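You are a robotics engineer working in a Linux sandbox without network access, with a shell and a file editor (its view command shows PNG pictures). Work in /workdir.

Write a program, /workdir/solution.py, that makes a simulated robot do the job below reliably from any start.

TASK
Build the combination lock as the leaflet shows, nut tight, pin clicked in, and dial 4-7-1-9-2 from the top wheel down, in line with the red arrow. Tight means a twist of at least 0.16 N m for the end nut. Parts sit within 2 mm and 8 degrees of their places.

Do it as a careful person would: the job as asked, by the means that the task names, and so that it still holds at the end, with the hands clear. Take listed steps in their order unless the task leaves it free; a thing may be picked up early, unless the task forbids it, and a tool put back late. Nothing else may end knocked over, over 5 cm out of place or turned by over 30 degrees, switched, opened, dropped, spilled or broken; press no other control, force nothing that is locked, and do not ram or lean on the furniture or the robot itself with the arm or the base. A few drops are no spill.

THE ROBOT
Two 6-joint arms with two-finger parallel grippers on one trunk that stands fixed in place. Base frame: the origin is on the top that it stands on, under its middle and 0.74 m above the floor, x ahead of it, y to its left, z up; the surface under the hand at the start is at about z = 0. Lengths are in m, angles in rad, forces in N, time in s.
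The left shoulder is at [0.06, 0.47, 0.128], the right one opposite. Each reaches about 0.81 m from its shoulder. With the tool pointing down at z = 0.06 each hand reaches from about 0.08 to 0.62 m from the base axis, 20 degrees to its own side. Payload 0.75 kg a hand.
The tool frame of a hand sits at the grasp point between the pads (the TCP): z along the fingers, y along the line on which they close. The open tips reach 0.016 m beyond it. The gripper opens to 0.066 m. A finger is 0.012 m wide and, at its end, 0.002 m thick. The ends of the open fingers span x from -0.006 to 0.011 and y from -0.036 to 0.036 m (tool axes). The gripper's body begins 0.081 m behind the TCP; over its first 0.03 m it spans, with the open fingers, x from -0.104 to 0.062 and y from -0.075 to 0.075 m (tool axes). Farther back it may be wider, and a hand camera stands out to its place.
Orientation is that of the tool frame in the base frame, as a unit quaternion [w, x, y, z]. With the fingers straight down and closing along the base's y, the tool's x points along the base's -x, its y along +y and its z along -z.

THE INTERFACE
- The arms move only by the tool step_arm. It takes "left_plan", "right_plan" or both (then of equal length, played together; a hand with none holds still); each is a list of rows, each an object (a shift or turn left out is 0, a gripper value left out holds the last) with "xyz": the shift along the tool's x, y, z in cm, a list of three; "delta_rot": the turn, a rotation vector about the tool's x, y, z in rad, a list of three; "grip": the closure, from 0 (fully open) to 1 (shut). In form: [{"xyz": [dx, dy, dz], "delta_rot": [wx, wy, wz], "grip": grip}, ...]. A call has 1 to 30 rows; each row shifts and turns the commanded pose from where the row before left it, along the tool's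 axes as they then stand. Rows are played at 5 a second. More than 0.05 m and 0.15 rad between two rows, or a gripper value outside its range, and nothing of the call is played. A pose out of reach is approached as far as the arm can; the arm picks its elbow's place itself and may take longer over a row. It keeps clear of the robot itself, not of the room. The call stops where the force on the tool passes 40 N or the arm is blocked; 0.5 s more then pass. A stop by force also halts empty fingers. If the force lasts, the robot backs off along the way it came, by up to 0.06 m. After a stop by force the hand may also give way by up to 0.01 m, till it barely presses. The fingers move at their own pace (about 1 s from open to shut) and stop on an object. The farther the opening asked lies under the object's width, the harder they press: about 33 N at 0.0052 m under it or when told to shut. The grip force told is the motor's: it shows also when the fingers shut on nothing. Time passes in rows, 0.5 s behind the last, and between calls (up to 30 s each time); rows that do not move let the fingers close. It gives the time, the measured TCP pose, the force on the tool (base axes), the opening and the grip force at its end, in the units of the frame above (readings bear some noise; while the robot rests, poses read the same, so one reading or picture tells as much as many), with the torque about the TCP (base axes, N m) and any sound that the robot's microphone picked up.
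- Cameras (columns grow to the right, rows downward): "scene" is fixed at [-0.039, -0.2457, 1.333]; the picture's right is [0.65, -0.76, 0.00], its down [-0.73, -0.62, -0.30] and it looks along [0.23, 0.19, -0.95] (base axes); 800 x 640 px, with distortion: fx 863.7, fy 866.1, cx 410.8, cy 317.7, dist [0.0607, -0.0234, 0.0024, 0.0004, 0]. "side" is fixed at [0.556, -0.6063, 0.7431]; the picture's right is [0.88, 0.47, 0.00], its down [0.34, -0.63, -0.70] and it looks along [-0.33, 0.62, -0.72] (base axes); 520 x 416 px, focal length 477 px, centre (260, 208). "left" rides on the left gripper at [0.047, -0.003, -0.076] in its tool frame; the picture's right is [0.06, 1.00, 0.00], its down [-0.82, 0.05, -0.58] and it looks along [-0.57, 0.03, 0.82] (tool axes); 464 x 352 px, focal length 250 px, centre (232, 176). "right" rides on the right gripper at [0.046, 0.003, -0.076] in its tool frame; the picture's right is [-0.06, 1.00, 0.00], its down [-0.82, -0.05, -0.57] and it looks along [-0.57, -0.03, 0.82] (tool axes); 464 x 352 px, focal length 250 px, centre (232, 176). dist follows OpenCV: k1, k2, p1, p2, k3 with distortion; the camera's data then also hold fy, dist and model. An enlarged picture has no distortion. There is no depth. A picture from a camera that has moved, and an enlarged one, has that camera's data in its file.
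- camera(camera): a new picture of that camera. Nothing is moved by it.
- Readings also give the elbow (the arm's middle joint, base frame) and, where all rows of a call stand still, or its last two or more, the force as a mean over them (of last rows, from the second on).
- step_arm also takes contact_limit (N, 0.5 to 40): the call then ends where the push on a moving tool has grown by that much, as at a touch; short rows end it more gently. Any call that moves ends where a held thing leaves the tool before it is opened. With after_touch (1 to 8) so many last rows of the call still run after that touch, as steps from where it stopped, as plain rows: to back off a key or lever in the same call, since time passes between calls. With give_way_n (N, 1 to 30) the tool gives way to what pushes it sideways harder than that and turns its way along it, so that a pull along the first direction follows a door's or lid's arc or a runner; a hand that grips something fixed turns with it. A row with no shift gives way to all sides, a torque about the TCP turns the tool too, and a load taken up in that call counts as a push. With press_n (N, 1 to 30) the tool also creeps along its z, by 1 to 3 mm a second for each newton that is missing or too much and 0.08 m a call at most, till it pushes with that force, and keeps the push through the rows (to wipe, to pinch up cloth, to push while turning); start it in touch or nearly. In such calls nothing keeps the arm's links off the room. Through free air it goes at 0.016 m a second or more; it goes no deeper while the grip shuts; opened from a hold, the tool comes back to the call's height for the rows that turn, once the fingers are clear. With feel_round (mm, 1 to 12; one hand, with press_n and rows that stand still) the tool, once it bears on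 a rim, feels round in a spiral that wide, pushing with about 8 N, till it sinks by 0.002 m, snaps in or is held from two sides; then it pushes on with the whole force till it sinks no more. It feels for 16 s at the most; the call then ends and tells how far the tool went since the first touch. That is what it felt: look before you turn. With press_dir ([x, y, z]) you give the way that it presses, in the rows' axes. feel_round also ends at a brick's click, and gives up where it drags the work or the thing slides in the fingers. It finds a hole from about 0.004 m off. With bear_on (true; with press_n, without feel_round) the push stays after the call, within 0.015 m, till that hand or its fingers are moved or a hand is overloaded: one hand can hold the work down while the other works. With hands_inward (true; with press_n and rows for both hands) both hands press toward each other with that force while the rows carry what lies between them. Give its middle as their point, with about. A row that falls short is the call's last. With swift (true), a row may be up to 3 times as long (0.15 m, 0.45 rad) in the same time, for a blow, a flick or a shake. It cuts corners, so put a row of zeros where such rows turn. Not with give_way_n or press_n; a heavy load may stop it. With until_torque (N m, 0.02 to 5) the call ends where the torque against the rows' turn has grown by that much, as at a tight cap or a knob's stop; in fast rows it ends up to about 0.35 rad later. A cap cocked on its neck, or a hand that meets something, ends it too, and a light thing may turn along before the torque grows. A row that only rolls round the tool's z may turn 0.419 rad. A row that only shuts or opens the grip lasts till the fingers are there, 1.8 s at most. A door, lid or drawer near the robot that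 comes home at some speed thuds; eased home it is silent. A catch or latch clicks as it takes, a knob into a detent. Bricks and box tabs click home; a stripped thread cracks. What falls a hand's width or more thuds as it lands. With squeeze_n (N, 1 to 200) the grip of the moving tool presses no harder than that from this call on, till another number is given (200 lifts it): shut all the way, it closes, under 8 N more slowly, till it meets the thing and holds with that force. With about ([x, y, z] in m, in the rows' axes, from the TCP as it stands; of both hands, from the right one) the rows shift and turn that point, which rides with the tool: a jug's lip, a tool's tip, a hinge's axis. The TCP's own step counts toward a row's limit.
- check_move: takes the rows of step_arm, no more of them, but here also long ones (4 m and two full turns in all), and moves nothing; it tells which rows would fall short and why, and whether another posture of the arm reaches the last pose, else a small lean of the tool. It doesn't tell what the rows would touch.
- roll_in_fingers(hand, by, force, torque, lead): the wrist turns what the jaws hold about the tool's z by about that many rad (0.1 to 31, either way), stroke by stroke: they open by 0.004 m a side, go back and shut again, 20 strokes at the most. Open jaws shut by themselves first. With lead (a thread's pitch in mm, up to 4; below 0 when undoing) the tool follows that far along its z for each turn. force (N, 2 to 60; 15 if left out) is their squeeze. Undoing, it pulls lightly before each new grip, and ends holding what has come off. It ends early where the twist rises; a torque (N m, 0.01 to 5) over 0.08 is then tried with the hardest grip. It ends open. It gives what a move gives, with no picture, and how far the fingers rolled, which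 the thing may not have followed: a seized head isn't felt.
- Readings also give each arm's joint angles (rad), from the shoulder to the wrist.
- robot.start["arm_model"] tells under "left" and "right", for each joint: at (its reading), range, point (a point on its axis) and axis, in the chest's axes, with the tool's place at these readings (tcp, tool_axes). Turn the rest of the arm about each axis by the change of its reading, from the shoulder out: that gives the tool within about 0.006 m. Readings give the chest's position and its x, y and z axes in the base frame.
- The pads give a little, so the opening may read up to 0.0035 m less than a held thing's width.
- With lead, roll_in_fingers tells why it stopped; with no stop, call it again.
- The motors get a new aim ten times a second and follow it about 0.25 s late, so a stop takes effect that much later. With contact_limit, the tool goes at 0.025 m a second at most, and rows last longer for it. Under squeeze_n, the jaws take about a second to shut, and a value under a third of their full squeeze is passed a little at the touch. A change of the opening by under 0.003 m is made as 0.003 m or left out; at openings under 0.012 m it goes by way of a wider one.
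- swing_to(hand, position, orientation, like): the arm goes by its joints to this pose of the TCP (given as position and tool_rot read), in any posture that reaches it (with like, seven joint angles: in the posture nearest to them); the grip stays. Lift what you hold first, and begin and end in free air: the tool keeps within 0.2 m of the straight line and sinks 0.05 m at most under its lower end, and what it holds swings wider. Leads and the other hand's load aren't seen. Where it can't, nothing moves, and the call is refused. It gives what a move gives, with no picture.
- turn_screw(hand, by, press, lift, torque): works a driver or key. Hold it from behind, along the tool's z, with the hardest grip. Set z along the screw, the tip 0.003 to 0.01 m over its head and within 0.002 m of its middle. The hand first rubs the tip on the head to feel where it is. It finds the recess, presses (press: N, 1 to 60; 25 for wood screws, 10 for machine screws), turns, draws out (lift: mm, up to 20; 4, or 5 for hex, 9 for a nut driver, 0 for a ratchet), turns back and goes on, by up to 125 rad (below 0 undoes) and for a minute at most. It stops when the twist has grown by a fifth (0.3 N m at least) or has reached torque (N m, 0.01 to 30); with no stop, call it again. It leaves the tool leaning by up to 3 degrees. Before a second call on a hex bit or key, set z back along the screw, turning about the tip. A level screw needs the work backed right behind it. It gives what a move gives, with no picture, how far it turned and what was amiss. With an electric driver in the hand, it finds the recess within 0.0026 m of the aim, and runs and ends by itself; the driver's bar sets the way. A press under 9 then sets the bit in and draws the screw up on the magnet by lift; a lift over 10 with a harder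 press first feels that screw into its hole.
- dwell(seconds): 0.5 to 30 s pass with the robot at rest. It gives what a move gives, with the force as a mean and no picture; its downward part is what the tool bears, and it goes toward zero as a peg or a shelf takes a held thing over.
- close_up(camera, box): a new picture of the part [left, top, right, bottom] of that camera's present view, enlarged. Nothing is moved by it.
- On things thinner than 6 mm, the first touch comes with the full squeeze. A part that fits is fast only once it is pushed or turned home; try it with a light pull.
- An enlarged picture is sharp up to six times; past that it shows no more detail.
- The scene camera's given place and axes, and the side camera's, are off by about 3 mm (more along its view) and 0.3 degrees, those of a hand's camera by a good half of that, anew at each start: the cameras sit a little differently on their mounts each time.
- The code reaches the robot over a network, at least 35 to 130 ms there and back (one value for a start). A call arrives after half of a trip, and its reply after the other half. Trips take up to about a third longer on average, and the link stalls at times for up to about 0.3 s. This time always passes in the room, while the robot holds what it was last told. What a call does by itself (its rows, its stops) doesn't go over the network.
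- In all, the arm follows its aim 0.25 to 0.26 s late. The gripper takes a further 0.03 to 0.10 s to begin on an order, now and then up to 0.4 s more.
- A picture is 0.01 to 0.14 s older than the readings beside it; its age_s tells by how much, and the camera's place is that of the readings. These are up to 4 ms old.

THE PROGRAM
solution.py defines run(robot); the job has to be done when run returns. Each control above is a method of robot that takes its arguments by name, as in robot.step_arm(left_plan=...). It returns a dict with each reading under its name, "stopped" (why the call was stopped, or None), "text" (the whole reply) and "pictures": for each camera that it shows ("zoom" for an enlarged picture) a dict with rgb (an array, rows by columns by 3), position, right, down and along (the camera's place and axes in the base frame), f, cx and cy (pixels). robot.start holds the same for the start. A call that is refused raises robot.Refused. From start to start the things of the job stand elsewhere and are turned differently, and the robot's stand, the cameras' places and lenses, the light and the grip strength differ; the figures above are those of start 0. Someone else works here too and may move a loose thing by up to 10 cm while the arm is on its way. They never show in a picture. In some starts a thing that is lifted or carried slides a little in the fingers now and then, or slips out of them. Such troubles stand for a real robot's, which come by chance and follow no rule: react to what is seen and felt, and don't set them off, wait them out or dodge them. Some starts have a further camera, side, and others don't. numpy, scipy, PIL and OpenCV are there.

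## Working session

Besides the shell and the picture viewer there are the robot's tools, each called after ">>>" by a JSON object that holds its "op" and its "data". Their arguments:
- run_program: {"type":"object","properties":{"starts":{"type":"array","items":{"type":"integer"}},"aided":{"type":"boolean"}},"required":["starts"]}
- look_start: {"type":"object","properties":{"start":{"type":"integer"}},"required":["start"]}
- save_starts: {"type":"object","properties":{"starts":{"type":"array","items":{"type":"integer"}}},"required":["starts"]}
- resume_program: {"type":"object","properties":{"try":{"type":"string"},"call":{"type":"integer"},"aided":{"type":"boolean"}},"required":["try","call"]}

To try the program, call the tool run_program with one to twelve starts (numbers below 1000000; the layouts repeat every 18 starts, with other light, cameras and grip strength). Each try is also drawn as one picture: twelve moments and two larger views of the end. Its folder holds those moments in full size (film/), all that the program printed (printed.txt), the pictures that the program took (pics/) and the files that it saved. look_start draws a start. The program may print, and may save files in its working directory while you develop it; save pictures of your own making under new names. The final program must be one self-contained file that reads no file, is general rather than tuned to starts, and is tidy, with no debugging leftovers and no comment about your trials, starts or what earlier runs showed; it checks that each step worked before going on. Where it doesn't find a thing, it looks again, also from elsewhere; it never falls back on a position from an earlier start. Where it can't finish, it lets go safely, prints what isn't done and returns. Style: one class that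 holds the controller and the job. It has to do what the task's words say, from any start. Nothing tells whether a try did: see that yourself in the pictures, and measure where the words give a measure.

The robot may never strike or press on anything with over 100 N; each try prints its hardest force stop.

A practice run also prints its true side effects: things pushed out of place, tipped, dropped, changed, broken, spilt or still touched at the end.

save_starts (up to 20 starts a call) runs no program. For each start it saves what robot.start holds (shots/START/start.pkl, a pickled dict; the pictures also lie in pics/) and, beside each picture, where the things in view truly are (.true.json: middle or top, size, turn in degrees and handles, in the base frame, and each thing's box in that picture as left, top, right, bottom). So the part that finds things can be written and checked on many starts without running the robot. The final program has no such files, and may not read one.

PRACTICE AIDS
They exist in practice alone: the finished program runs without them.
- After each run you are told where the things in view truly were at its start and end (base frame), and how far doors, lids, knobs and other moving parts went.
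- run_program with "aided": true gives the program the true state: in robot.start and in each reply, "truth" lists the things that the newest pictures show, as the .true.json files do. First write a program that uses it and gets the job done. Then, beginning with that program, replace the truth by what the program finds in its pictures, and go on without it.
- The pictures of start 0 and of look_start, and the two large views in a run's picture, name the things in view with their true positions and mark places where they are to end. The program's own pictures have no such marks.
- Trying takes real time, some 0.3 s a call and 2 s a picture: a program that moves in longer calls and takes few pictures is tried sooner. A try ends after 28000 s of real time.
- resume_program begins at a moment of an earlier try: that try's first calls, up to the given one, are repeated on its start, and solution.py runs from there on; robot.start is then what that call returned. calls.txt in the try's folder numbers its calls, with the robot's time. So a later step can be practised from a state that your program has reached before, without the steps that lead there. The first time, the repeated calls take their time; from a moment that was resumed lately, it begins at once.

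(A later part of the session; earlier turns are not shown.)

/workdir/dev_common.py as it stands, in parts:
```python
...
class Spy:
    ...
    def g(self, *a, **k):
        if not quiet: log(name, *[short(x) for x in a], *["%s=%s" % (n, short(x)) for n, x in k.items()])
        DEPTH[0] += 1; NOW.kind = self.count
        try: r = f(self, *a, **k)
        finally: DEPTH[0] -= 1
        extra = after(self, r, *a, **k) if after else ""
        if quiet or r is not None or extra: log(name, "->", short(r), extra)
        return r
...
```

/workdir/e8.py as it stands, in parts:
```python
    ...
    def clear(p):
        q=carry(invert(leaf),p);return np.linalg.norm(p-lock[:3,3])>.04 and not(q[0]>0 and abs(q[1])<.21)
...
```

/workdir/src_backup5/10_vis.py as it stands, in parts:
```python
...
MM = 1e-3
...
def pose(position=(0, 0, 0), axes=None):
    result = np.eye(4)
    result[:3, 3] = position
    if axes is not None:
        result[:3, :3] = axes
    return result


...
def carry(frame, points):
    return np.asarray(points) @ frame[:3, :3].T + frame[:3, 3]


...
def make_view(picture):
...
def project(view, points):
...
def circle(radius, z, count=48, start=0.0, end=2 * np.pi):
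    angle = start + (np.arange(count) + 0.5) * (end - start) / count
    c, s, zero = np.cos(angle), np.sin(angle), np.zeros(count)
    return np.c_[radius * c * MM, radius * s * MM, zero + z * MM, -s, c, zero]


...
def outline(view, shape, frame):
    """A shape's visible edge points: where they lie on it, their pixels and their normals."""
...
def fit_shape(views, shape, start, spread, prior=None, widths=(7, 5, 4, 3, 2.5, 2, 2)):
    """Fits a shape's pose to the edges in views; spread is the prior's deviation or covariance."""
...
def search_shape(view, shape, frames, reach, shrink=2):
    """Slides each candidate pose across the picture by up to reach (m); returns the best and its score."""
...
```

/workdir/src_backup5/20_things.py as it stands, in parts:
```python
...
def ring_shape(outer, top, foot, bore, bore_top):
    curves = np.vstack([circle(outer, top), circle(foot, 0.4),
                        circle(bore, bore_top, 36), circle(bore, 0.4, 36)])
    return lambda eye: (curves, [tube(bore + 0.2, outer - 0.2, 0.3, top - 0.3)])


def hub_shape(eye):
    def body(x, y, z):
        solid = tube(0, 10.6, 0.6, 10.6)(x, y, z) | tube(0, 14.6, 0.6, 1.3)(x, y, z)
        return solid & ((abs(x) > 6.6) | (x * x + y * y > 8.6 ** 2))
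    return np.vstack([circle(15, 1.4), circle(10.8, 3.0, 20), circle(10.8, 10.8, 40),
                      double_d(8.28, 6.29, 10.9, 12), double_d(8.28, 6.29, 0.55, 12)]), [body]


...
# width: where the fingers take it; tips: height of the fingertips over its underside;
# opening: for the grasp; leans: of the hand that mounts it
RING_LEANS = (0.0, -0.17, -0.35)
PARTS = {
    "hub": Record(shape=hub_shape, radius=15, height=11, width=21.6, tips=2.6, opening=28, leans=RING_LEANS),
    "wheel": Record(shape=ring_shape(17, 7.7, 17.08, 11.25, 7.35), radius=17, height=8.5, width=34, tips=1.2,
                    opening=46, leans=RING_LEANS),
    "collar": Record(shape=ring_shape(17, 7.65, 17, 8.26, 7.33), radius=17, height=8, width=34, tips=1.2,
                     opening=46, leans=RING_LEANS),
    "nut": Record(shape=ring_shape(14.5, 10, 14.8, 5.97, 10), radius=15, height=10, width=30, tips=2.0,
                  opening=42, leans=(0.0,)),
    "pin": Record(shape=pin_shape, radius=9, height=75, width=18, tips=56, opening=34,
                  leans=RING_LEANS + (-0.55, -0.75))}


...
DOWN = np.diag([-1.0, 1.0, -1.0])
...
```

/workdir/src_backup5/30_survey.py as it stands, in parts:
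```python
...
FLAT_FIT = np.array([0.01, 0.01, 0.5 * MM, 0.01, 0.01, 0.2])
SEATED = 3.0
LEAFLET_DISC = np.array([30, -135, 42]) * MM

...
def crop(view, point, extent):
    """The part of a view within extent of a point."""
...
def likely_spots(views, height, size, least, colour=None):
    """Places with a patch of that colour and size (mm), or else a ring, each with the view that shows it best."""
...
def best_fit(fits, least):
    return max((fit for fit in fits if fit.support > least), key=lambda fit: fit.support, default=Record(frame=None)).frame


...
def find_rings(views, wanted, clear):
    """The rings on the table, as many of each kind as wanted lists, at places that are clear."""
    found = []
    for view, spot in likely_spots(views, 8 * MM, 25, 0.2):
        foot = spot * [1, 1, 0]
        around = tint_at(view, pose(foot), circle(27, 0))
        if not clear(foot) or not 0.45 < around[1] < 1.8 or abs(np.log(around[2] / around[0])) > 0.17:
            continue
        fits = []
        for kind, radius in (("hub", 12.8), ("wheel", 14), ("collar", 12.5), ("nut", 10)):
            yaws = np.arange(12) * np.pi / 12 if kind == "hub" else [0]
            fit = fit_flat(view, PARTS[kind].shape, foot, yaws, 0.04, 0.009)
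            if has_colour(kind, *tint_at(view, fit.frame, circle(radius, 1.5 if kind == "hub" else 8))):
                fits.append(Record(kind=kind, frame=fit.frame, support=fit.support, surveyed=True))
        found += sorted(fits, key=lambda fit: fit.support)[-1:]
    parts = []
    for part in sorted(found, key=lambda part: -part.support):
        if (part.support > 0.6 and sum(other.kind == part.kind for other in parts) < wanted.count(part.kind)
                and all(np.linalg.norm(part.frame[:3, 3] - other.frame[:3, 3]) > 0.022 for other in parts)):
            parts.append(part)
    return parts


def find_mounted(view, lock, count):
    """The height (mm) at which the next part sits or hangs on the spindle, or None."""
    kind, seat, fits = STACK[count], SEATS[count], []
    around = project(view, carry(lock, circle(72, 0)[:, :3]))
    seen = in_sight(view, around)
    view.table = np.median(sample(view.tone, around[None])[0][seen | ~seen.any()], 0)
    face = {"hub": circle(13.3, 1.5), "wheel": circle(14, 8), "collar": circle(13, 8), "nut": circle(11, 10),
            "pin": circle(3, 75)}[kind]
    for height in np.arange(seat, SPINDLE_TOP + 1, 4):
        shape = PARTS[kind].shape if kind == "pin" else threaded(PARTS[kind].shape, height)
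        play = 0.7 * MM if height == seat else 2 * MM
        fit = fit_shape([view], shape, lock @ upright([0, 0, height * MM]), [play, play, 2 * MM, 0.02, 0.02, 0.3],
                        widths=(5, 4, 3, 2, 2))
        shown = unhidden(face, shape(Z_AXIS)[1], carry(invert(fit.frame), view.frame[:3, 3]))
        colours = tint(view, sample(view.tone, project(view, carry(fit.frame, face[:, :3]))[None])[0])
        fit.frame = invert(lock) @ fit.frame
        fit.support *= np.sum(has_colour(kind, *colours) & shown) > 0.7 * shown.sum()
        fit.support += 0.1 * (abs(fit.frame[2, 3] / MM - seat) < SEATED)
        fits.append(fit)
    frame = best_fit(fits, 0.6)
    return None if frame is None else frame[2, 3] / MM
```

```bash
cd /workdir; for s in runs/032_*; do echo == $s; grep -hE "INJECT [a-z]* row|ODD .|PIN|!!" $s/log.txt | sed -E 's/ +/ /g' | uniq -f2 | cut -c1-230 | head -24; done
```

```text
== runs/032_start200
 272.5 c257 INJECT hub row 3 of 18
 355.8 c337 INJECT wheel row 14 of 37
 454.0 c431 INJECT hub row 14 of 17
 458.2 c432 !! step_arm {'heard': 'thud'}
 535.0 c512 INJECT wheel row 8 of 28
 763.7 c738 INJECT collar row 10 of 14
 767.1 c739 !! step_arm {'heard': 'thud'}
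 988.2 c921 INJECT pin row 1 of 10
 996.8 c945 PIN [{'name': 'locking pin', 'centre': [0.217, -0.178, 0.009], 'size': [0.018, 0.018, 0.075], 'yaw': 87.0, 'tilt': 90, 'foot_top_z': [-0.003, 0.021]}, {'name': 'pin stand', 'centre': [0.228, -0.237, 0.017], 'size': [0.
== runs/032_start201
 118.5 c130 INJECT hub row 1 of 14
 133.1 c159 ODD number wheel [0.32, -0.13, 0.048] tilt 0 z [0.044, 0.053]; wheel hub [0.32, -0.13, 0.048] tilt 0 z [0.042, 0.053];
 221.7 c246 INJECT hub row 9 of 16
 224.6 c247 !! step_arm {'heard': 'thud'}
 236.8 c275 ODD number wheel [0.32, -0.13, 0.059] tilt 0 z [0.055, 0.063]; wheel hub [0.32, -0.13, 0.058] tilt 0 z [0.053, 0.064]; number wheel [0.32, -0.129, 0.048] tilt 0 z [0.044, 0.052]; wheel hub [0.32, -0.13, 0.047] tilt 0 z
 288.7 c325 INJECT wheel row 2 of 22
 305.5 c354 ODD number wheel [0.319, -0.13, 0.059] tilt 0 z [0.055, 0.063]; wheel hub [0.32, -0.13, 0.058] tilt 0 z [0.053, 0.064]; number wheel [0.32, -0.129, 0.048] tilt 0 z [0.044, 0.052]; wheel hub [0.32, -0.129, 0.047] tilt 0
 491.1 c529 INJECT hub row 7 of 14
 493.6 c530 !! step_arm {'heard': 'thud'}
 505.9 c558 ODD wheel hub [0.32, -0.129, 0.08] tilt 0 z [0.075, 0.086]; number wheel [0.32, -0.13, 0.059] tilt 0 z [0.055, 0.063]; wheel hub [0.32, -0.13, 0.058] tilt 0 z [0.053, 0.064]; number wheel [0.32, -0.129, 0.048] tilt 0 z
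 548.7 c601 !! step_arm {'stopped': 'stopped in row 4 (right hand): the held thing left the tool; the commanded pose is now the measured one', 'stopped in row 4 (right hand)': 'the held thing left the tool; the commanded pose is n
 557.2 c624 ODD wheel hub [0.32, -0.129, 0.08] tilt 0 z [0.075, 0.086]; number wheel [0.32, -0.13, 0.059] tilt 0 z [0.055, 0.063]; wheel hub [0.32, -0.13, 0.058] tilt 0 z [0.053, 0.064]; number wheel [0.32, -0.129, 0.048] tilt 0 z
 607.1 c673 INJECT collar row 15 of 25
 611.2 c674 !! step_arm {'heard': 'thud'}
 687.2 c765 INJECT nut row 6 of 11
 689.5 c766 !! step_arm {'heard': 'thud'}
 702.1 c794 ODD wheel hub [0.32, -0.129, 0.08] tilt 0 z [0.075, 0.086]; number wheel [0.32, -0.13, 0.059] tilt 0 z [0.055, 0.063]; wheel hub [0.32, -0.13, 0.058] tilt 0 z [0.053, 0.064]; number wheel [0.32, -0.129, 0.048] tilt 0 z
 857.5 c923 INJECT pin row 4 of 10
 865.3 c947 PIN [{'name': 'locking pin', 'centre': [0.331, -0.288, 0.009], 'size': [0.018, 0.018, 0.075], 'yaw': 25.0, 'tilt': 90, 'foot_top_z': [-0.003, 0.021]}, {'name': 'pin stand', 'centre': [0.379, -0.347, 0.017], 'size': [0.
== runs/032_start202
 137.6 c136 INJECT hub row 4 of 17
 262.9 c309 !! step_arm {'stopped': 'stopped in row 14 (right hand): the held thing left the tool; the commanded pose is now the measured one', 'heard': 'thud', 'stopped in row 14 (right hand)': 'the held thing left the tool; the 
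 376.3 c444 INJECT hub row 10 of 15
 512.3 c596 INJECT hub row 12 of 16
 516.1 c597 !! step_arm {'heard': 'thud'}
== runs/032_start204
 328.2 c355 INJECT wheel row 18 of 23
 333.1 c356 !! step_arm {'heard': 'thud'}
 346.9 c394 ODD number wheel [0.369, -0.03, 0.048] tilt 0 z [0.044, 0.053]; wheel hub [0.369, -0.03, 0.059] tilt 0 z [0.053, 0.064]; number wheel [0.351, -0.141, 0.017] tilt 90 z [-0.007, 0.041]; wheel hub [0.37, -0.03, 0.048] til
 420.1 c450 INJECT hub row 4 of 13
 437.4 c489 ODD number wheel [0.369, -0.03, 0.059] tilt 0 z [0.055, 0.063]; number wheel [0.369, -0.03, 0.048] tilt 0 z [0.044, 0.052]; wheel hub [0.369, -0.03, 0.058] tilt 0 z [0.053, 0.064]; number wheel [0.351, -0.141, 0.017] t
 499.1 c562 ODD wheel hub [0.37, -0.03, 0.069] tilt 0 z [0.064, 0.075]; number wheel [0.37, -0.03, 0.048] tilt 0 z [0.044, 0.052]; wheel hub [0.37, -0.03, 0.058] tilt 0 z [0.053, 0.064]; number wheel [0.349, -0.141, 0.017] tilt 90
== runs/032_start205
 43.2 c053 INJECT hub row 5 of 9
 150.1 c170 INJECT hub row 9 of 12
 153.0 c171 !! step_arm {'heard': 'thud'}
 174.3 c230 ODD wheel hub [0.236, 0.154, 0.007] tilt 174 z [-0.001, 0.014];
 305.7 c352 INJECT hub row 2 of 14
 328.4 c412 ODD wheel hub [0.236, 0.154, 0.007] tilt 174 z [-0.001, 0.014];
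 426.6 c529 INJECT wheel row 2 of 27
 712.4 c863 ODD wheel hub [0.238, 0.137, 0.006] tilt 180 z [0.0, 0.011];
== runs/032_start206
 41.3 c054 INJECT hub row 4 of 13
 165.7 c184 INJECT hub row 7 of 14
 168.2 c185 !! step_arm {'heard': 'thud'}
 182.3 c223 ODD wheel hub [0.226, -0.107, 0.01] tilt 146 z [-0.004, 0.024];
 443.6 c502 INJECT wheel row 5 of 30
 462.7 c541 ODD wheel hub [0.226, -0.107, 0.01] tilt 146 z [-0.004, 0.024];
```

```bash
cd /workdir && awk '$1>505 && $1<760' runs/032_start202/log.txt | grep -vE "steer|settle|lower|park|tiles|check_move|grip " | sed -E 's/ +/ /g; s/sag.*F/F/; s/res \[[^]]*\]//' | cut -c1-200 | head -70; grep -B3 -A2 "left the tool" runs/032_start20[12]/log.txt | cut -c1-150
```

```text
 506.2 c588 travel -> True z 49.8 miss [ 1.5 -1.1 3.3 0.4 -0.1 -0. ] F [-0.9 0.3 2.8] gap 35.7
 506.2 c588 hover -> cost 0.90 
 506.2 c589 sight_part -> True sup 0.97/170 0.98/169 d092  [296.4 5.0 0.0] yaw 158.3
 512.3 c595 sight_held -> True sup 0.83/122 d093 held [ 2.64 0.37 17.36] gap 20.7 axis [-0.6 -0.2] yaw 60.3
 512.3 c595 pick -> True 
 512.3 c595 fetch -> right 
 512.3 c595 mount right
 512.3 c595 thread_on right
 512.3 c595 enter right 7
 512.3 c596 INJECT hub row 12 of 16
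 516.1 c597 !! step_arm {'heard': 'thud'}
 517.3 c598 INJECT at [249.3 -112.8 163.2]
 517.3 c598 travel -> False z 163.2 miss [ 1.2 2.1 -18.8 0.3 -0. 0.2] F [-1.7 -5. -1.5] gap 0.0
 517.3 c598 thread_on -> False 
 517.3 c598 let_go right 0.0000
 518.6 c599 sight_mounted right
 520.8 c601 travel -> True z 158.1 miss [-0.4 0.9 -2.7 -0.5 0.3 -0.1] F [3.2 8. 0.6] gap 28.0
 520.8 c602 sight_lock -> [267.6 -77.5 -0.1] sup 0.89/200 0.88/200 d094  local [-0.06 0.05 -0.12 0.12 0.14 0.06]
 524.2 c604 travel -> True z 155.8 miss [-1. 0.5 -1. -0.1 -0. 0.1] F [3.5 8.4 0.8] gap 28.0
 524.2 c605 sight_lock -> [267.6 -77.7 -0.2] sup 0.75/190 0.75/189 d095  local [-0.06 -0.15 -0.23 0.07 -0.01 -0.02]
 524.2 c605 sight_mounted -> None sup 0.37/112 0.20/113 0.24/112 0.24/115 0.14/134 0.19/133 0.12/135 0.06/144 d096 TRUE wheel@44/-153.0 hub@42/-90.0
 524.2 c605 mount -> False 
 524.2 c605 empty_hands
 524.2 c605 survey
 529.7 c607 travel -> True z 241.7 miss [ 1.3 -1.2 3.8 -1.1 0.1 -0.1] F [ 5.4 -1.8 2.6] gap 28.0
 538.7 c636 travel -> True z 245.3 miss [-0.7 -1.8 0.2 0.9 0.6 -0.6] F [0.1 0.5 4.2] gap 28.3
 541.3 c638 travel -> True z 239.3 miss [ 0.4 2.5 6.2 -1.4 -0.5 0.1] F [ 0.2 1.8 -1.7] gap 28.0
 551.9 c657 travel -> True z 181.3 miss [ 8.3 1.4 14.3 -2.6 0.8 0.5] F [-6.7 10.2 -4.1] gap 28.3
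 554.1 c660 travel -> True z 194.6 miss [ 1.5 2.5 1. -0.1 -0.1 -0.1] F [ 3.3 -11.3 3.4] gap 28.3
 554.1 c661 travel -> False z 194.1 miss [235.2 -1. 1.5 -0.1 -0.1 22.9] F [ 3.3 -11.3 3.4] gap 28.3
 556.3 c663 travel -> True z 193.3 miss [-1.1 3. 2.3 0. 0.3 -0.1] F [ 0.8 -10.2 2.7] gap 28.3
 559.5 c666 travel -> True z 205.6 miss [ 0.8 -0.3 -10. 0.8 0.3 -0.7] F [ 3.4 -5.3 0.4] gap 28.3
 561.6 c669 travel -> True z 196.2 miss [ 0.1 -0.4 -0.6 -0.1 0.5 0.4] F [ 4. -7.6 1.5] gap 28.3
 564.8 c672 travel -> True z 190.2 miss [ 2.1 -4.2 5.4 0. -0.5 -0.4] F [-8.9 7.2 -4. ] gap 28.3
 568.7 c675 travel -> True z 196.8 miss [-0.6 3. -1.2 -0.1 0.2 0.5] F [ 1.2 -7.5 2.3] gap 28.3
 571.9 c678 travel -> True z 195.7 miss [ 1.5 3. -0. -0.3 -0.3 -0.6] F [-3. 2.3 -4. ] gap 28.3
 574.2 c681 travel -> True z 201.3 miss [ 1.4 1. -5.7 1.4 1. 0.6] F [ 4. -4.3 2.2] gap 28.3
 577.3 c684 travel -> True z 190.7 miss [-2.8 -5.5 4.9 0. -0.9 -0.8] F [-6.1 3.2 -2.2] gap 28.3
 581.3 c687 travel -> True z 197.3 miss [ 2.3 1.1 -1.7 0.2 0.4 0.2] F [ 1.9 -5.1 2.5] gap 28.3
 585.0 c690 travel -> True z 195.1 miss [ 0. 0.6 0.6 0.6 -0.2 0.2] F [-6. 1.1 -3.5] gap 28.3
 587.4 c693 travel -> True z 196.9 miss [ 0.1 0.1 -1.4 0.8 1.3 -0.6] F [ 4.1 -0.1 2.1] gap 28.3
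 590.5 c696 travel -> True z 188.6 miss [ 1.5 -4.2 7.1 -0.2 -1.5 0.3] F [-7.9 0.8 -2. ] gap 28.3
 594.7 c699 travel -> True z 200.8 miss [ 2. 0.8 -5.2 0.3 0.4 0.1] F [ 3.4 -2.1 3.2] gap 28.3
 599.8 c702 travel -> True z 242.7 miss [ 2.9 -5.2 2.8 1.2 0.6 0.4] F [-4.1 -1.3 -4.2] gap 28.3
 607.5 c705 travel -> True z 206.4 miss [ 11.7 -8.7 -10.8 -0.6 1.5 -0.3] F [-2.8 -6.6 -2. ] gap 28.0
 609.8 c708 travel -> True z 197.2 miss [ 0.2 5.2 -1.6 -0.4 0.4 0.1] F [5.1 7.9 1.2] gap 28.0
 609.8 c709 survey -> None lock [267.2 -77.3 0.0] leaflet [456.6 -96.0 0.0] pin[242.8 -179.6 6.0] collar[330.4 24.1 0.0] wheel[200.3 -146.3 0.0] nut[197.2 103.8 0.0] wheel[338.5 -123.0 0.0] hub[262.1 
 609.8 c710 ODD
 609.8 c710 fetch hub
 609.8 c710 best_grasp -> None 
 609.8 c710 best_grasp -> None 
 609.8 c710 empty_hands
 609.8 c710 survey
 614.8 c712 travel -> True z 242.3 miss [-1.3 1.8 3.2 -1.1 0.3 -0.1] F [ 4.5 -0.5 2.6] gap 28.0
 624.0 c741 travel -> True z 248.5 miss [ 2.5 0.4 -3. -0.1 1.2 -0.4] F [-0.4 0.3 -4.5] gap 28.3
 626.6 c743 travel -> True z 243.1 miss [ 0.6 -1.7 2.4 -0.8 -0.5 0.4] F [ 0.3 -0.2 -3.9] gap 28.0
 637.0 c762 travel -> True z 177.4 miss [ 0.3 1.4 18.3 -2.9 0.5 -0.4] F [-6.5 10.9 -3.3] gap 28.3
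 639.2 c765 travel -> True z 192.8 miss [ 3.6 4.1 2.8 -0. 0.5 0.8] F [ 3.9 -11.2 3. ] gap 28.3
 639.2 c766 travel -> False z 192.6 miss [237.3 0.5 3. -0.1 0.4 23.7] F [ 3.9 -11.2 3. ] gap 28.3
 641.3 c768 travel -> True z 192.7 miss [ 1.8 1.4 2.9 -0.3 -0.1 -0.1] F [ 1.8 -10.1 2.5] gap 28.3
 644.5 c771 travel -> True z 203.2 miss [-0.3 -2.8 -7.6 0.4 0.6 -0.4] F [ 5.5 -7.2 2. ] gap 28.3
 646.7 c774 travel -> True z 195.3 miss [2.8 1.5 0.3 0.2 0.3 0. ] F [ 3.2 -7.9 2.8] gap 28.3
 649.8 c777 travel -> True z 195.2 miss [-3.4 -5.4 0.5 -0.1 -0.4 -0.2] F [-10. 7.7 -3.5] gap 28.3
 653.8 c780 travel -> True z 195.0 miss [ 2.7 -1.4 0.7 -0.4 0.3 -0.5] F [ 1.9 -6.6 3.2] gap 28.3
 656.9 c783 travel -> True z 194.3 miss [-0.1 -0.5 1.3 0.2 -0.1 0.2] F [-1.9 0.7 -1.4] gap 28.3
 659.0 c786 travel -> True z 198.6 miss [ 1.3 0.2 -3. 1.1 0.8 -0.5] F [ 3.4 -4.7 2.9] gap 28.3
 662.2 c789 travel -> True z 192.4 miss [-4.1 -1.1 3.2 -0.1 -1. 0.9] F [-7.6 4.7 -3. ] gap 28.3
 666.1 c792 travel -> True z 196.1 miss [ 1.1 -1.7 -0.5 0.1 0.4 -0.7] F [ 1.4 -4.4 2.9] gap 28.3
 669.9 c795 travel -> True z 196.0 miss [ 0.4 -0.5 -0.3 0.4 0.1 0.8] F [-2.9 -0.6 -2. ] gap 28.3
 672.2 c798 travel -> True z 199.9 miss [ 0.9 1.3 -4.4 0.8 1.3 -0.6] F [3.9 0.3 3.5] gap 28.3
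runs/032_start201/log.txt- 545.9 c599      steer -> True z 15.6 miss [ 0.8  0.   0.5  0.1 -0.2 -0.3] sag [  2 -14  11  11  -6   0] F [2.4 2.7 4.9] gap
runs/032_start201/log.txt- 545.9 c599     lower -> -0.0005 
runs/032_start201/log.txt- 546.8 c600     grip -> None gap 32.8 z 15.9
runs/032_start201/log.txt: 548.7 c601         !! step_arm {'stopped': 'stopped in row 4 (right hand): the held thing left the tool; the commanded pose
runs/032_start201/log.txt- 548.7 c601     steer -> False z 48.8 miss [-0.   1.5  5.1  0.4 -0.3  0.1] sag [0 0 0 0 0 0] F [5.7 5.9 1.6] gap 0.0
runs/032_start201/log.txt- 549.5 c602     steer -> True z 48.8 miss [ 0.7  1.7  5.1  0.5 -0.5  0.1] sag [ 0 -3 -3  1  0  0] F [ 1.4  1.3 -4.2] gap 0.0
--
runs/032_start202/log.txt- 258.7 c307   mount right
runs/032_start202/log.txt- 258.7 c307    thread_on right
runs/032_start202/log.txt- 258.7 c307     enter right 7
runs/032_start202/log.txt: 262.9 c309          !! step_arm {'stopped': 'stopped in row 14 (right hand): the held thing left the tool; the commanded po
runs/032_start202/log.txt- 262.9 c309      travel -> False z 139.6 miss [ 0.6 -0.3  2.8  0.7 -0.   0.5] sag [0 0 0 0 0 0] F [ 0.4 -0.7  1.3] gap 0.0
runs/032_start202/log.txt- 262.9 c309    thread_on -> False 
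```

View /workdir/runs/032_start202/film.png

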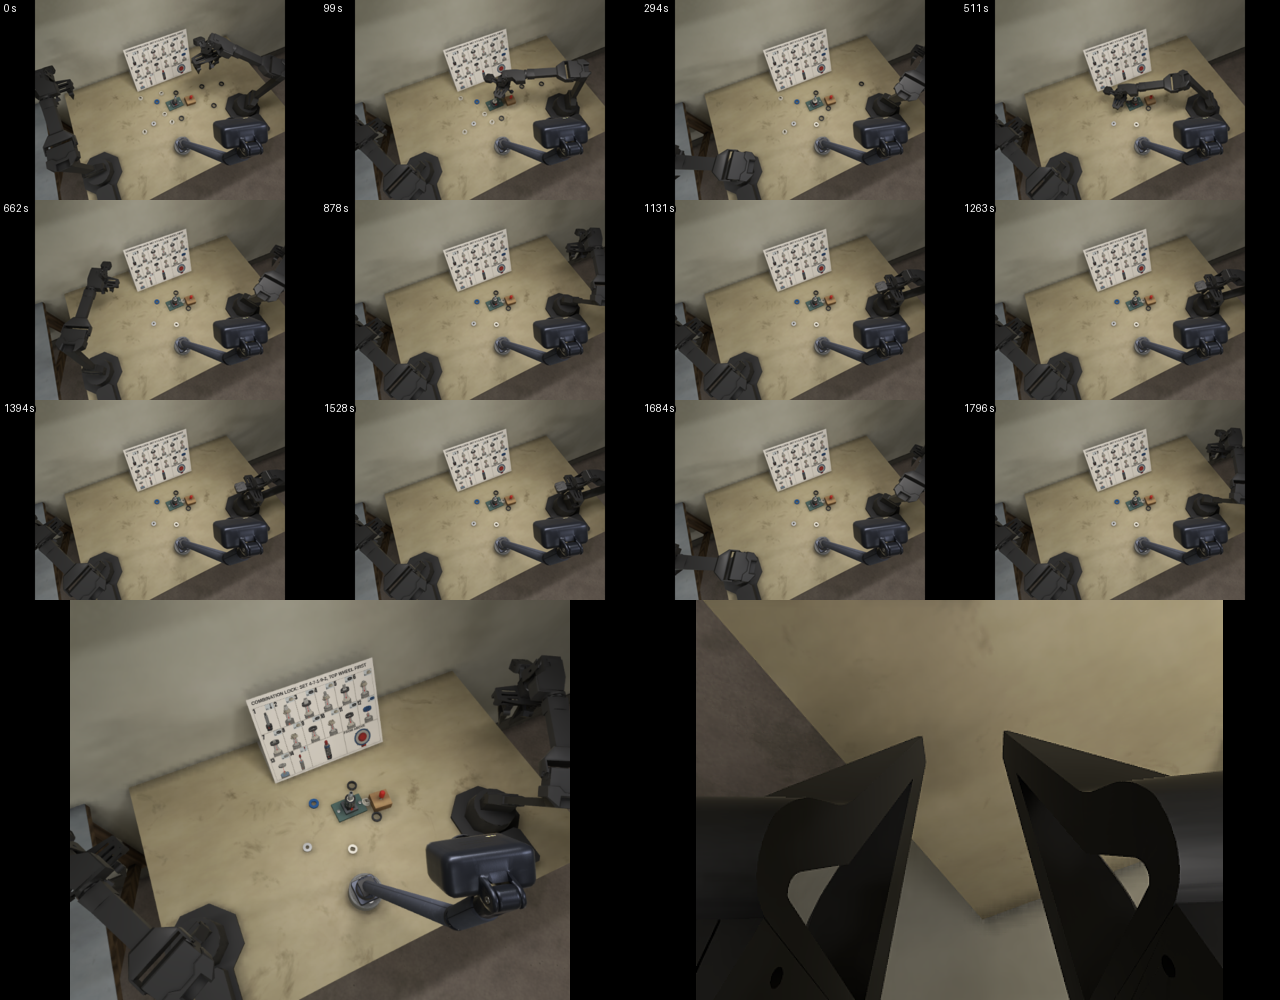

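```bash
cd /workdir && ls runs/032_start205/pics | head -8; ls runs/032_start20*/ | grep -E "tiles|:" | tr '\n' ' ' | cut -c1-1500; cat runs/032_start205/pics/$(ls runs/032_start205/pics | grep json | sed -n 6p) | cut -c1-600
```

```text
000_left.json
000_left.png
000_right.json
000_right.png
000_scene.json
000_scene.png
000_side.json
000_side.png
runs/032_start200/: tiles_c066_scene.pkl tiles_c285_scene.pkl tiles_c365_scene.pkl tiles_c459_scene.pkl tiles_c540_scene.pkl tiles_c662_scene.pkl tiles_c766_scene.pkl tiles_scene.pkl tiles_side.pkl runs/032_start201/: tiles_c158_scene.pkl tiles_c274_scene.pkl tiles_c353_scene.pkl tiles_c557_scene.pkl tiles_c623_scene.pkl tiles_c701_scene.pkl tiles_c793_scene.pkl tiles_scene.pkl tiles_side.pkl runs/032_start202/: tiles_c1027_scene.pkl tiles_c1037_side.pkl tiles_c1058_scene.pkl tiles_c1177_scene.pkl tiles_c1187_side.pkl tiles_c1208_scene.pkl tiles_c1326_scene.pkl tiles_c1336_side.pkl tiles_c1357_scene.pkl tiles_c1475_scene.pkl tiles_c1485_side.pkl tiles_c1506_scene.pkl tiles_c1624_scene.pkl tiles_c1634_side.pkl tiles_c164_scene.pkl tiles_c1655_scene.pkl tiles_c174_side.pkl tiles_c1773_scene.pkl tiles_c1783_side.pkl tiles_c1804_scene.pkl tiles_c1922_scene.pkl tiles_c1932_side.pkl tiles_c1953_scene.pkl tiles_c195_scene.pkl tiles_c261_scene.pkl tiles_c271_side.pkl tiles_c292_scene.pkl tiles_c337_scene.pkl tiles_c347_side.pkl tiles_c368_scene.pkl tiles_c472_scene.pkl tiles_c482_side.pkl tiles_c503_scene.pkl tiles_c624_scene.pkl tiles_c634_side.pkl tiles_c655_scene.pkl tiles_c729_scene.pkl tiles_c739_side.pkl tiles_c760_scene.pkl tiles_c878_scene.pkl tiles_c888_side.pkl tiles_c909_scene.pkl runs/032_start204/: tiles_c383_scene.pkl tiles_c393_side.pkl tiles_c478_scene.pkl tiles_c488_side.pkl tiles_c551_scene.pkl tiles_c561_side.pkl tiles_c584_scene.pkl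 tiles_c594_side.pkl tiles_c617_
{"position": [-0.1721, 0.0109, 1.0054], "right": [0.1232, -0.9924, 0.0], "down": [-0.9295, -0.1154, -0.3503], "along": [0.3477, 0.0432, -0.9366], "f": 2617.3, "cx": 1231.3, "cy": 954.0, "age_s": 0.089}
```

```bash
cd /workdir && ls runs/032_start205/pics | grep png | head -36 | tr '\n' ' '; cat > e22.py <<'EOF'
import glob, json, os, sys, pickle
exec("".join(open(f).read() for f in sorted(glob.glob('src/*.py'))))
def load(png):
    d=json.load(open(png[:-4]+'.json')); d['rgb']=cv2.imread(png)[...,::-1].copy(); return make_view(d)
def surveys(run):
    fs=sorted(glob.glob('runs/%s/pics/*.png'%run), key=lambda f:int(os.path.basename(f).split('_')[0])); out=[]
    for i,f in enumerate(fs):
        for cam,n in (('scene',16),('side',9)):
            if f.endswith('_%s.png'%cam) and not os.path.basename(f).startswith('000') and len(fs[i+1:i+1+n])==n:
                p=json.load(open(f[:-4]+'.json'))['position']
                if all('zoom' in g and json.load(open(g[:-4]+'.json'))['position']==p for g in fs[i+1:i+1+n]): out.append((cam,f,fs[i+1:i+1+n]))
    return out
if __name__=='__main__':
    for r in ('032_start200','032_start202','032_start204','032_start205','032_start206'):
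        print(r,len(glob.glob('runs/%s/pics/*.png'%r)),[(c,os.path.basename(f)[:4]) for c,f,_ in surveys(r)])
EOF
python3 e22.py | cut -c1-500
```

```text
000_left.png 000_right.png 000_scene.png 000_side.png 011_scene.png 012_zoom.png 013_zoom.png 014_zoom.png 015_zoom.png 016_zoom.png 017_zoom.png 018_zoom.png 019_zoom.png 020_zoom.png 021_zoom.png 022_zoom.png 023_zoom.png 024_zoom.png 025_zoom.png 026_zoom.png 027_zoom.png 028_scene.png 029_zoom.png 030_zoom.png 034_zoom.png 037_zoom.png 041_zoom.png 044_zoom.png 048_zoom.png 051_zoom.png 058_zoom.png 066_zoom.png 070_zoom.png 074_scene.png 075_zoom.png 076_zoom.png 032_start200 316 [('scene', '011_'), ('scene', '057_'), ('scene', '300_'), ('scene', '384_'), ('scene', '482_'), ('scene', '565_'), ('scene', '690_'), ('scene', '796_'), ('scene', '977_')]
032_start202 1046 [('scene', '010_'), ('scene', '169_'), ('side', '186_'), ('scene', '201_'), ('scene', '272_'), ('side', '289_'), ('scene', '303_'), ('scene', '350_'), ('side', '367_'), ('scene', '381_'), ('scene', '490_'), ('side', '507_'), ('scene', '521_'), ('scene', '646_'), ('side', '663_'), ('scene', '677_'), ('scene', '753_'), ('side', '770_'), ('scene', '784_'), ('scene', '904_'), ('side', '921_'), ('scene', '935_'), ('scene', '1055'), ('side', '1072'), ('scene', '1086'), ('scene', '120
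032_start204 464 [('scene', '011_'), ('scene', '403_'), ('side', '420_'), ('scene', '502_'), ('side', '519_'), ('scene', '577_'), ('side', '594_'), ('scene', '610_'), ('side', '627_'), ('scene', '643_'), ('side', '660_'), ('scene', '676_'), ('side', '693_'), ('scene', '709_'), ('side', '726_'), ('scene', '742_'), ('side', '759_'), ('scene', '775_'), ('side', '792_'), ('scene', '808_'), ('side', '825_'), ('scene', '841_'), ('side', '858_'), ('scene', '874_'), ('side', '891_')]
032_start205 1095 [('scene', '011_'), ('scene', '074_'), ('scene', '206_'), ('side', '223_'), ('scene', '237_'), ('scene', '398_'), ('side', '415_'), ('scene', '429_'), ('scene', '461_'), ('side', '478_'), ('scene', '492_'), ('scene', '579_'), ('side', '596_'), ('scene', '610_'), ('scene', '765_'), ('side', '782_'), ('scene', '796_'), ('scene', '919_'), ('side', '936_'), ('scene', '950_'), ('scene', '1073'), ('side', '1090'), ('scene', '1104'), ('scene', '1227'), ('side', '1244'), ('scene', '125
032_start206 549 [('scene', '010_'), ('scene', '074_'), ('scene', '220_'), ('side', '237_'), ('scene', '554_'), ('side', '571_'), ('scene', '631_'), ('side', '648_'), ('scene', '662_'), ('scene', '783_'), ('side', '800_'), ('scene', '818_'), ('side', '835_'), ('scene', '853_'), ('side', '870_'), ('scene', '888_'), ('side', '905_'), ('scene', '923_'), ('side', '940_'), ('scene', '958_'), ('side', '975_'), ('scene', '993_'), ('side', '1010'), ('scene', '1028'), ('side', '1045'), ('scene', '1063'),
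```

```bash
cd /workdir && cat > e23.py <<'EOF'
from e22 import *
CASES=[('032_start200','977',(0.217,-0.178,0.009),'pin'),('032_start202','646',(0.262,-0.135,0.01),'hub'),('032_start204','403',(0.351,-0.141,0.017),'wheel'),
('032_start205','206',(0.236,0.154,0.007),'hub'),('032_start205','919',(0.238,0.137,0.006),'hub'),('032_start206','220',(0.226,-0.107,0.01),'hub')]
if __name__=='__main__':
    cols=[]
    for run,n,p,kind in CASES:
        S=surveys(run); a=[load(f) for f in S[0][2]]; b=[load(f) for f in [s for s in S if os.path.basename(s[1]).startswith(n)][0][2]]
        k=min(range(16),key=lambda k:abs(project(a[k],p)/a[k].size-.5).max())
        A,B=crop(a[k],np.array(p),0.06),crop(b[k],np.array(p),0.06)
        d=np.linalg.norm(A.tone-B.tone,axis=2); print(run,np.percentile(d,[50,80,99]),A.rgb.shape)
        cols.append(np.vstack([cv2.resize(x,(260,260),interpolation=cv2.INTER_CUBIC) for x in (A.rgb,B.rgb,np.dstack([np.clip(d*50,0,255).astype(np.uint8)]*3))]))
    cv2.imwrite('v/m.png',np.hstack(cols)[...,::-1])
EOF
python3 e23.py
```

```text
032_start200 [0.38743868 2.18666582 8.90694237] (215, 215, 3)
032_start202 [0.11789427 0.91750795 8.17449551] (171, 171, 3)
032_start204 [0.10166402 0.34040043 9.05395951] (212, 212, 3)
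032_start205 [0.0815928  0.5212599  5.56615014] (286, 286, 3)
032_start205 [0.07694256 0.4545449  5.95781612] (286, 286, 3)
032_start206 [0.07395571 0.29611883 7.94105371] (175, 175, 3)
```

View /workdir/v/m.png

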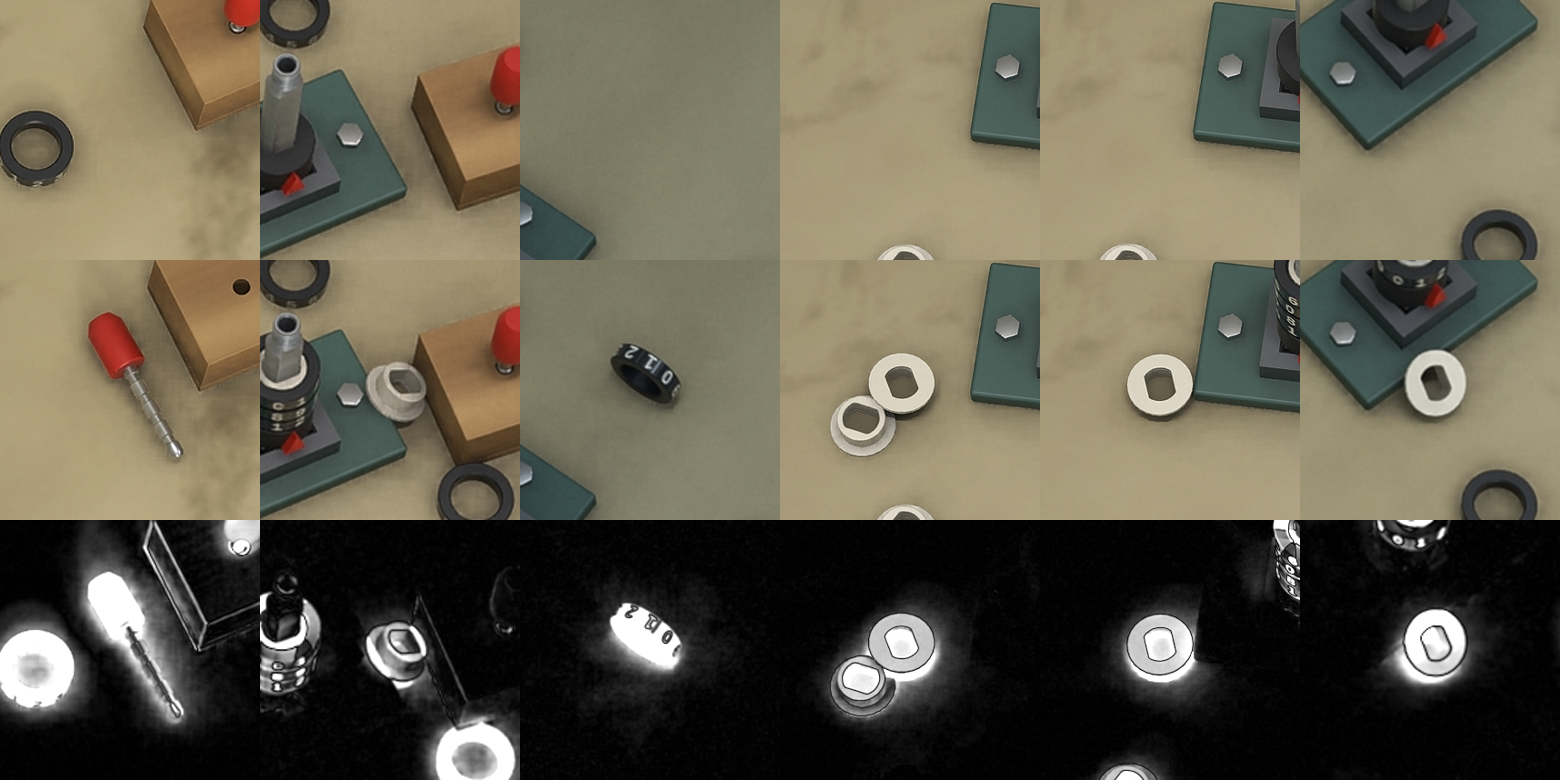

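```bash
cd /workdir && cat e15.py | head -50; python3 - <<'EOF'
import pickle,glob,numpy as np
s=pickle.load(open(sorted(glob.glob('/workdir/shots/*/start.pkl'))[0],'rb'))
m=s['arm_model']['left']; print(m['range']); print(np.round(m['point'],3))
EOF
```

```text
import glob,pickle,json,multiprocessing as mp
exec(''.join(open(f).read() for f in sorted(glob.glob('/workdir/src/*.py'))))
KINDS = {"wheel hub": "hub", "number wheel": "wheel", "thrust collar": "collar", "end nut": "nut", "locking pin": "pin"}
def things(n):
    T={}
    for f in glob.glob(f'shots/{n}/pics/*.true.json'):
        d=json.load(open(f))
        for t in (d if isinstance(d,list) else d.get('things',d)): T[t['name'],tuple(t['centre'])]=t
    return list(T.values())
def make(n):
    job=LockBuilder(Record(start=pickle.load(open(f'shots/{n}/start.pkl','rb'))))
    job.allowed=lambda *a:True
    for t in things(n):
        c,yaw=np.array(t['centre']),np.radians(t['yaw']+90)
        if t['name']=='combination lock body': job.lock=upright([c[0]+.0017,c[1],0],yaw)
        elif t['name']=='pin stand': job.stand=upright([c[0],c[1],0],yaw)
        elif 'leaflet' in t['name']: job.leaflet=upright([c[0],c[1],0],yaw)@pose([-.0965,0,0])
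        elif t['name'] in KINDS: job.loose.append(Record(kind=KINDS[t['name']],frame=upright([c[0],c[1],t['foot_top_z'][0]],yaw),surveyed=True))
    for a in job.arms: a.lock=job.lock
    return job
def one(n):
    job=make(n)
    if job.lock is None: return f'{n} no lock'
    s=f'{n:2d} lock {job.lock[:2,3].round(2)} '
    job.loose=[p for p in job.loose if p.kind in('nut','pin')];job.count=11
    f=lambda p:'None' if p is None else '%s %.2f lean %.2f'%(p.arm.name[0],p.cost,np.arccos(-p.tool[2,2]))
    s+='nut '+f(job.best_grasp('nut',True))+' / '+f(job.best_grasp('nut',False));job.count=12
    s+=' pin '+f(job.best_grasp('pin',True))+str([p.frame[:2,3].round(2) for p in job.loose if p.kind=='pin']);job.count=13
    arm=min(job.arms,key=lambda a:stretch(a.chain,job.straddle_pose(a,128)))
    s+=' %s stretch %.3f room %s'%(arm.name[0],stretch(arm.chain,job.straddle_pose(arm,128)),np.round(job.roll_room(arm,46),1))
    s+=' q6 %s'%[None if q is None else round(q[5],2) for q in [posture(arm.chain,job.straddle_pose(arm,108,t)) for t in (-2.5,0,2.5)]]
    return s
if __name__=='__main__':
    with mp.Pool(2) as p: print('\n'.join(p.map(one,range(18))).replace('np.float64','').replace('array',''))
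[[-3.05433, 3.05433], [-1.81514, 1.22173], [0.0, 0.0], [0.03491, 3.10669], [-3.05433, 3.05433], [-1.8326, 2.19911], [-3.05433, 3.05433]]
[[ 0.06   0.47  -0.048]
 [ 0.06   0.47   0.   ]
 [ 0.06   0.47   0.   ]
 [ 0.162  0.336  0.255]
 [ 0.281  0.179  0.292]
 [ 0.34   0.101  0.311]
 [ 0.339  0.103  0.206]]
```

```bash
cd /workdir && python3 - <<'EOF'
def edit(p, pairs):
    s=open(p).read()
    for a,b in pairs:
        assert s.count(a)==1,(s.count(a),a)
        s=s.replace(a,b)
    open(p,'w').write(s)
edit('src/20_things.py',[
('''    return np.vstack([circle(15, 1.4), circle(10.8, 3.0, 20), circle(10.8, 10.8, 40),
''','''    return np.vstack([circle(15, 1.4 if eye[2] > 0 else 0.2), circle(10.8, 3.0, 20), circle(10.8, 10.8, 40),
'''),
('''# opening: for the grasp; leans: of the hand that mounts it
RING_LEANS = (0.0, -0.17, -0.35)
PARTS = {
    "hub": Record(shape=hub_shape, radius=15, height=11, width=21.6, tips=2.6, opening=28, leans=RING_LEANS),
    "wheel": Record(shape=ring_shape(17, 7.7, 17.08, 11.25, 7.35), radius=17, height=8.5, width=34, tips=1.2,
                    opening=46, leans=RING_LEANS),
    "collar": Record(shape=ring_shape(17, 7.65, 17, 8.26, 7.33), radius=17, height=8, width=34, tips=1.2,
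                     opening=46, leans=RING_LEANS),
    "nut": Record(shape=ring_shape(14.5, 10, 14.8, 5.97, 10), radius=15, height=10, width=30, tips=2.0,
                  opening=42, leans=(0.0,)),
    "pin": Record(shape=pin_shape, radius=9, height=75, width=18, tips=56, opening=34,
                  leans=RING_LEANS + (-0.55, -0.75))}
''','''# opening: for the grasp; leans: of the hand that mounts it; waist: height at which it is widest
RING_LEANS = (0.0, -0.17, -0.35)
PARTS = {
    "hub": Record(shape=hub_shape, radius=15, height=11, width=21.6, tips=2.6, opening=28, leans=RING_LEANS, waist=1),
    "wheel": Record(shape=ring_shape(17, 7.7, 17.08, 11.25, 7.35), radius=17, height=8.5, width=34, tips=1.2,
                    opening=46, leans=RING_LEANS, waist=4),
    "collar": Record(shape=ring_shape(17, 7.65, 17, 8.26, 7.33), radius=17, height=8, width=34, tips=1.2,
                     opening=46, leans=RING_LEANS, waist=4),
    "nut": Record(shape=ring_shape(14.5, 10, 14.8, 5.97, 10), radius=15, height=10, width=30, tips=2.0,
                  opening=42, leans=(0.0,), waist=5),
    "pin": Record(shape=pin_shape, radius=9, height=75, width=18, tips=56, opening=34,
                  leans=RING_LEANS + (-0.55, -0.75), waist=60)}


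# A part has a kind and a frame; a stray one has fallen and lies in any attitude.

def waist(part):
    return carry(part.frame, [0, 0, PARTS[part.kind].waist * MM])


def underside(kind, frame):
    """The height of a part's lowest point."""
    return frame[2, 3] + (min(frame[2, 2], 0) * PARTS[kind].height - np.hypot(*frame[:2, 2]) * PARTS[kind].radius) * MM


def turned_over(kind, frame):
    return frame @ pose([0, 0, PARTS[kind].height * MM], DOWN)


def opening_for(part):
    return 2 * PARTS[part.kind].radius + 12 if part.stray else PARTS[part.kind].opening
'''),
])
edit('src/30_survey.py',[
("support=fit.support, surveyed=True))","support=fit.support, surveyed=True, stray=False))"),
('''def find_mounted(''','''def fit_stray(view, kind, spot, reach):
    """Fits of a part in any attitude that has its waist near spot."""
    part, near, fits = PARTS[kind], crop(view, spot, reach + (PARTS[kind].height + 20) * MM), []
    shrink = max(1, int(0.6 * MM * view.focal[0] / np.linalg.norm(spot - view.frame[:3, 3])))
    for tilt in {"pin": [90], "hub": range(0, 181, 20)}.get(kind, range(0, 91, 18)):
        angles = itertools.product(range(0, 360, 5 if kind == "pin" else 20), [tilt], range(0, 180, 36 if kind == "hub" else 180))
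        frames = [pose(spot, axes) @ pose([0, 0, -part.waist * MM])
                  for axes in Rotation.from_euler("ZYZ", list(angles), degrees=True).as_matrix()]
        start, _ = search_shape(near, part.shape, frames, reach, shrink)
        fits.append(fit_shape([near], part.shape, start, STRAY_FIT, widths=np.linspace(4 * shrink, 2, 8)))
    return fits


def find_stray(views, earlier, kind, clear):
    """A fallen part, sought at clear places where the table has changed since the earlier views; or None."""
    changes = [Record(**{**vars(view), "tone": view.tone - before.tone, "table": 1, "view": view})
               for view, before in zip(views, earlier)]
    spots = likely_spots(changes, 0.012, 25, 0.35, lambda *squares: sum(squares) > 1.5)
    frame = best_fit([fit for change, spot in spots[:30] if clear(spot) for fit in fit_stray(change.view, kind, spot, 0.015)], 0.5)
    return None if frame is None else Record(kind=kind, frame=frame, surveyed=True, stray=True)


def find_mounted('''),
("SEATED = 3.0\n","STRAY_FIT = np.array([0.01, 0.01, 0.01, 0.2, 0.2, 0.2])\nSEATED = 3.0\n"),
])
EOF
cat > e24.py <<'EOF'
from e23 import *
import time, multiprocessing as mp, e22
def one(c):
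    run,n,p,kind=c
    S=surveys(run); a=[load(f) for f in S[0][2]]; b=[load(f) for f in [s for s in S if os.path.basename(s[1]).startswith(n)][0][2]]
    out=[]; f0=e22.fit_stray
    def fs(view,kind,spot,reach):
        r=f0(view,kind,spot,reach); f=max(r,key=lambda f:f.support); out.append((f.support,f.count,np.linalg.norm(spot[:2]-p[:2])*1e3,np.degrees(np.arccos(f.frame[2,2])),view,f,spot)); return r
    e22.fit_stray=fs; t=time.time(); r=find_stray(b,a,kind,lambda s:True); e22.fit_stray=f0
    out.sort(key=lambda o:-o[0])
    ims=[]
    for o in (out*3)[:3]:
        v=crop(o[4],o[6],0.05); im=cv2.resize(v.rgb,(260,260),interpolation=cv2.INTER_CUBIC)
        for q in outline(v,PARTS[kind].shape,o[5].frame)[1]: cv2.circle(im,tuple(((q+.5)*260/v.size).astype(int).tolist()),0,(0,255,0),-1)
        ims.append(im)
    return '%s %s n=%d %.0fs '%(run,kind,len(out),time.time()-t)+' '.join('%.2f/%d d%.0f t%.0f;'%o[:4] for o in out[:5]),np.vstack(ims)
if __name__=='__main__':
    with mp.Pool(2) as P: R=P.map(one,CASES)
    print('\n'.join(r[0] for r in R)); cv2.imwrite('v/m.png',np.hstack([r[1] for r in R])[...,::-1])
EOF
python3 e24.py
```

```text
032_start200 pin n=30 5s 0.22/111 d534 t89; 0.19/111 d540 t91; 0.17/110 d553 t89; 0.14/111 d528 t90; 0.13/111 d563 t89;
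032_start202 hub n=28 26s 0.96/151 d2 t25; 0.82/141 d173 t180; 0.75/135 d705 t102; 0.71/134 d664 t81; 0.70/139 d55 t98;
032_start204 wheel n=16 2s 0.97/66 d642 t92; 0.75/90 d641 t92; 0.69/74 d705 t89; 0.69/73 d736 t72; 0.68/74 d103 t72;
032_start205 hub n=7 7s 0.88/169 d26 t0; 0.77/139 d6 t174; 0.55/152 d92 t150; 0.00/136 d178 t60; 0.00/138 d209 t79;
032_start205 hub n=11 11s 0.88/148 d5 t179; 0.60/141 d82 t135; 0.02/150 d144 t99; 0.01/136 d166 t60; 0.00/139 d329 t79;
032_start206 hub n=5 5s 0.89/140 d1 t148; 0.66/135 d70 t84; 0.11/135 d128 t105; 0.05/183 d82 t119; 0.00/169 d95 t1;
```

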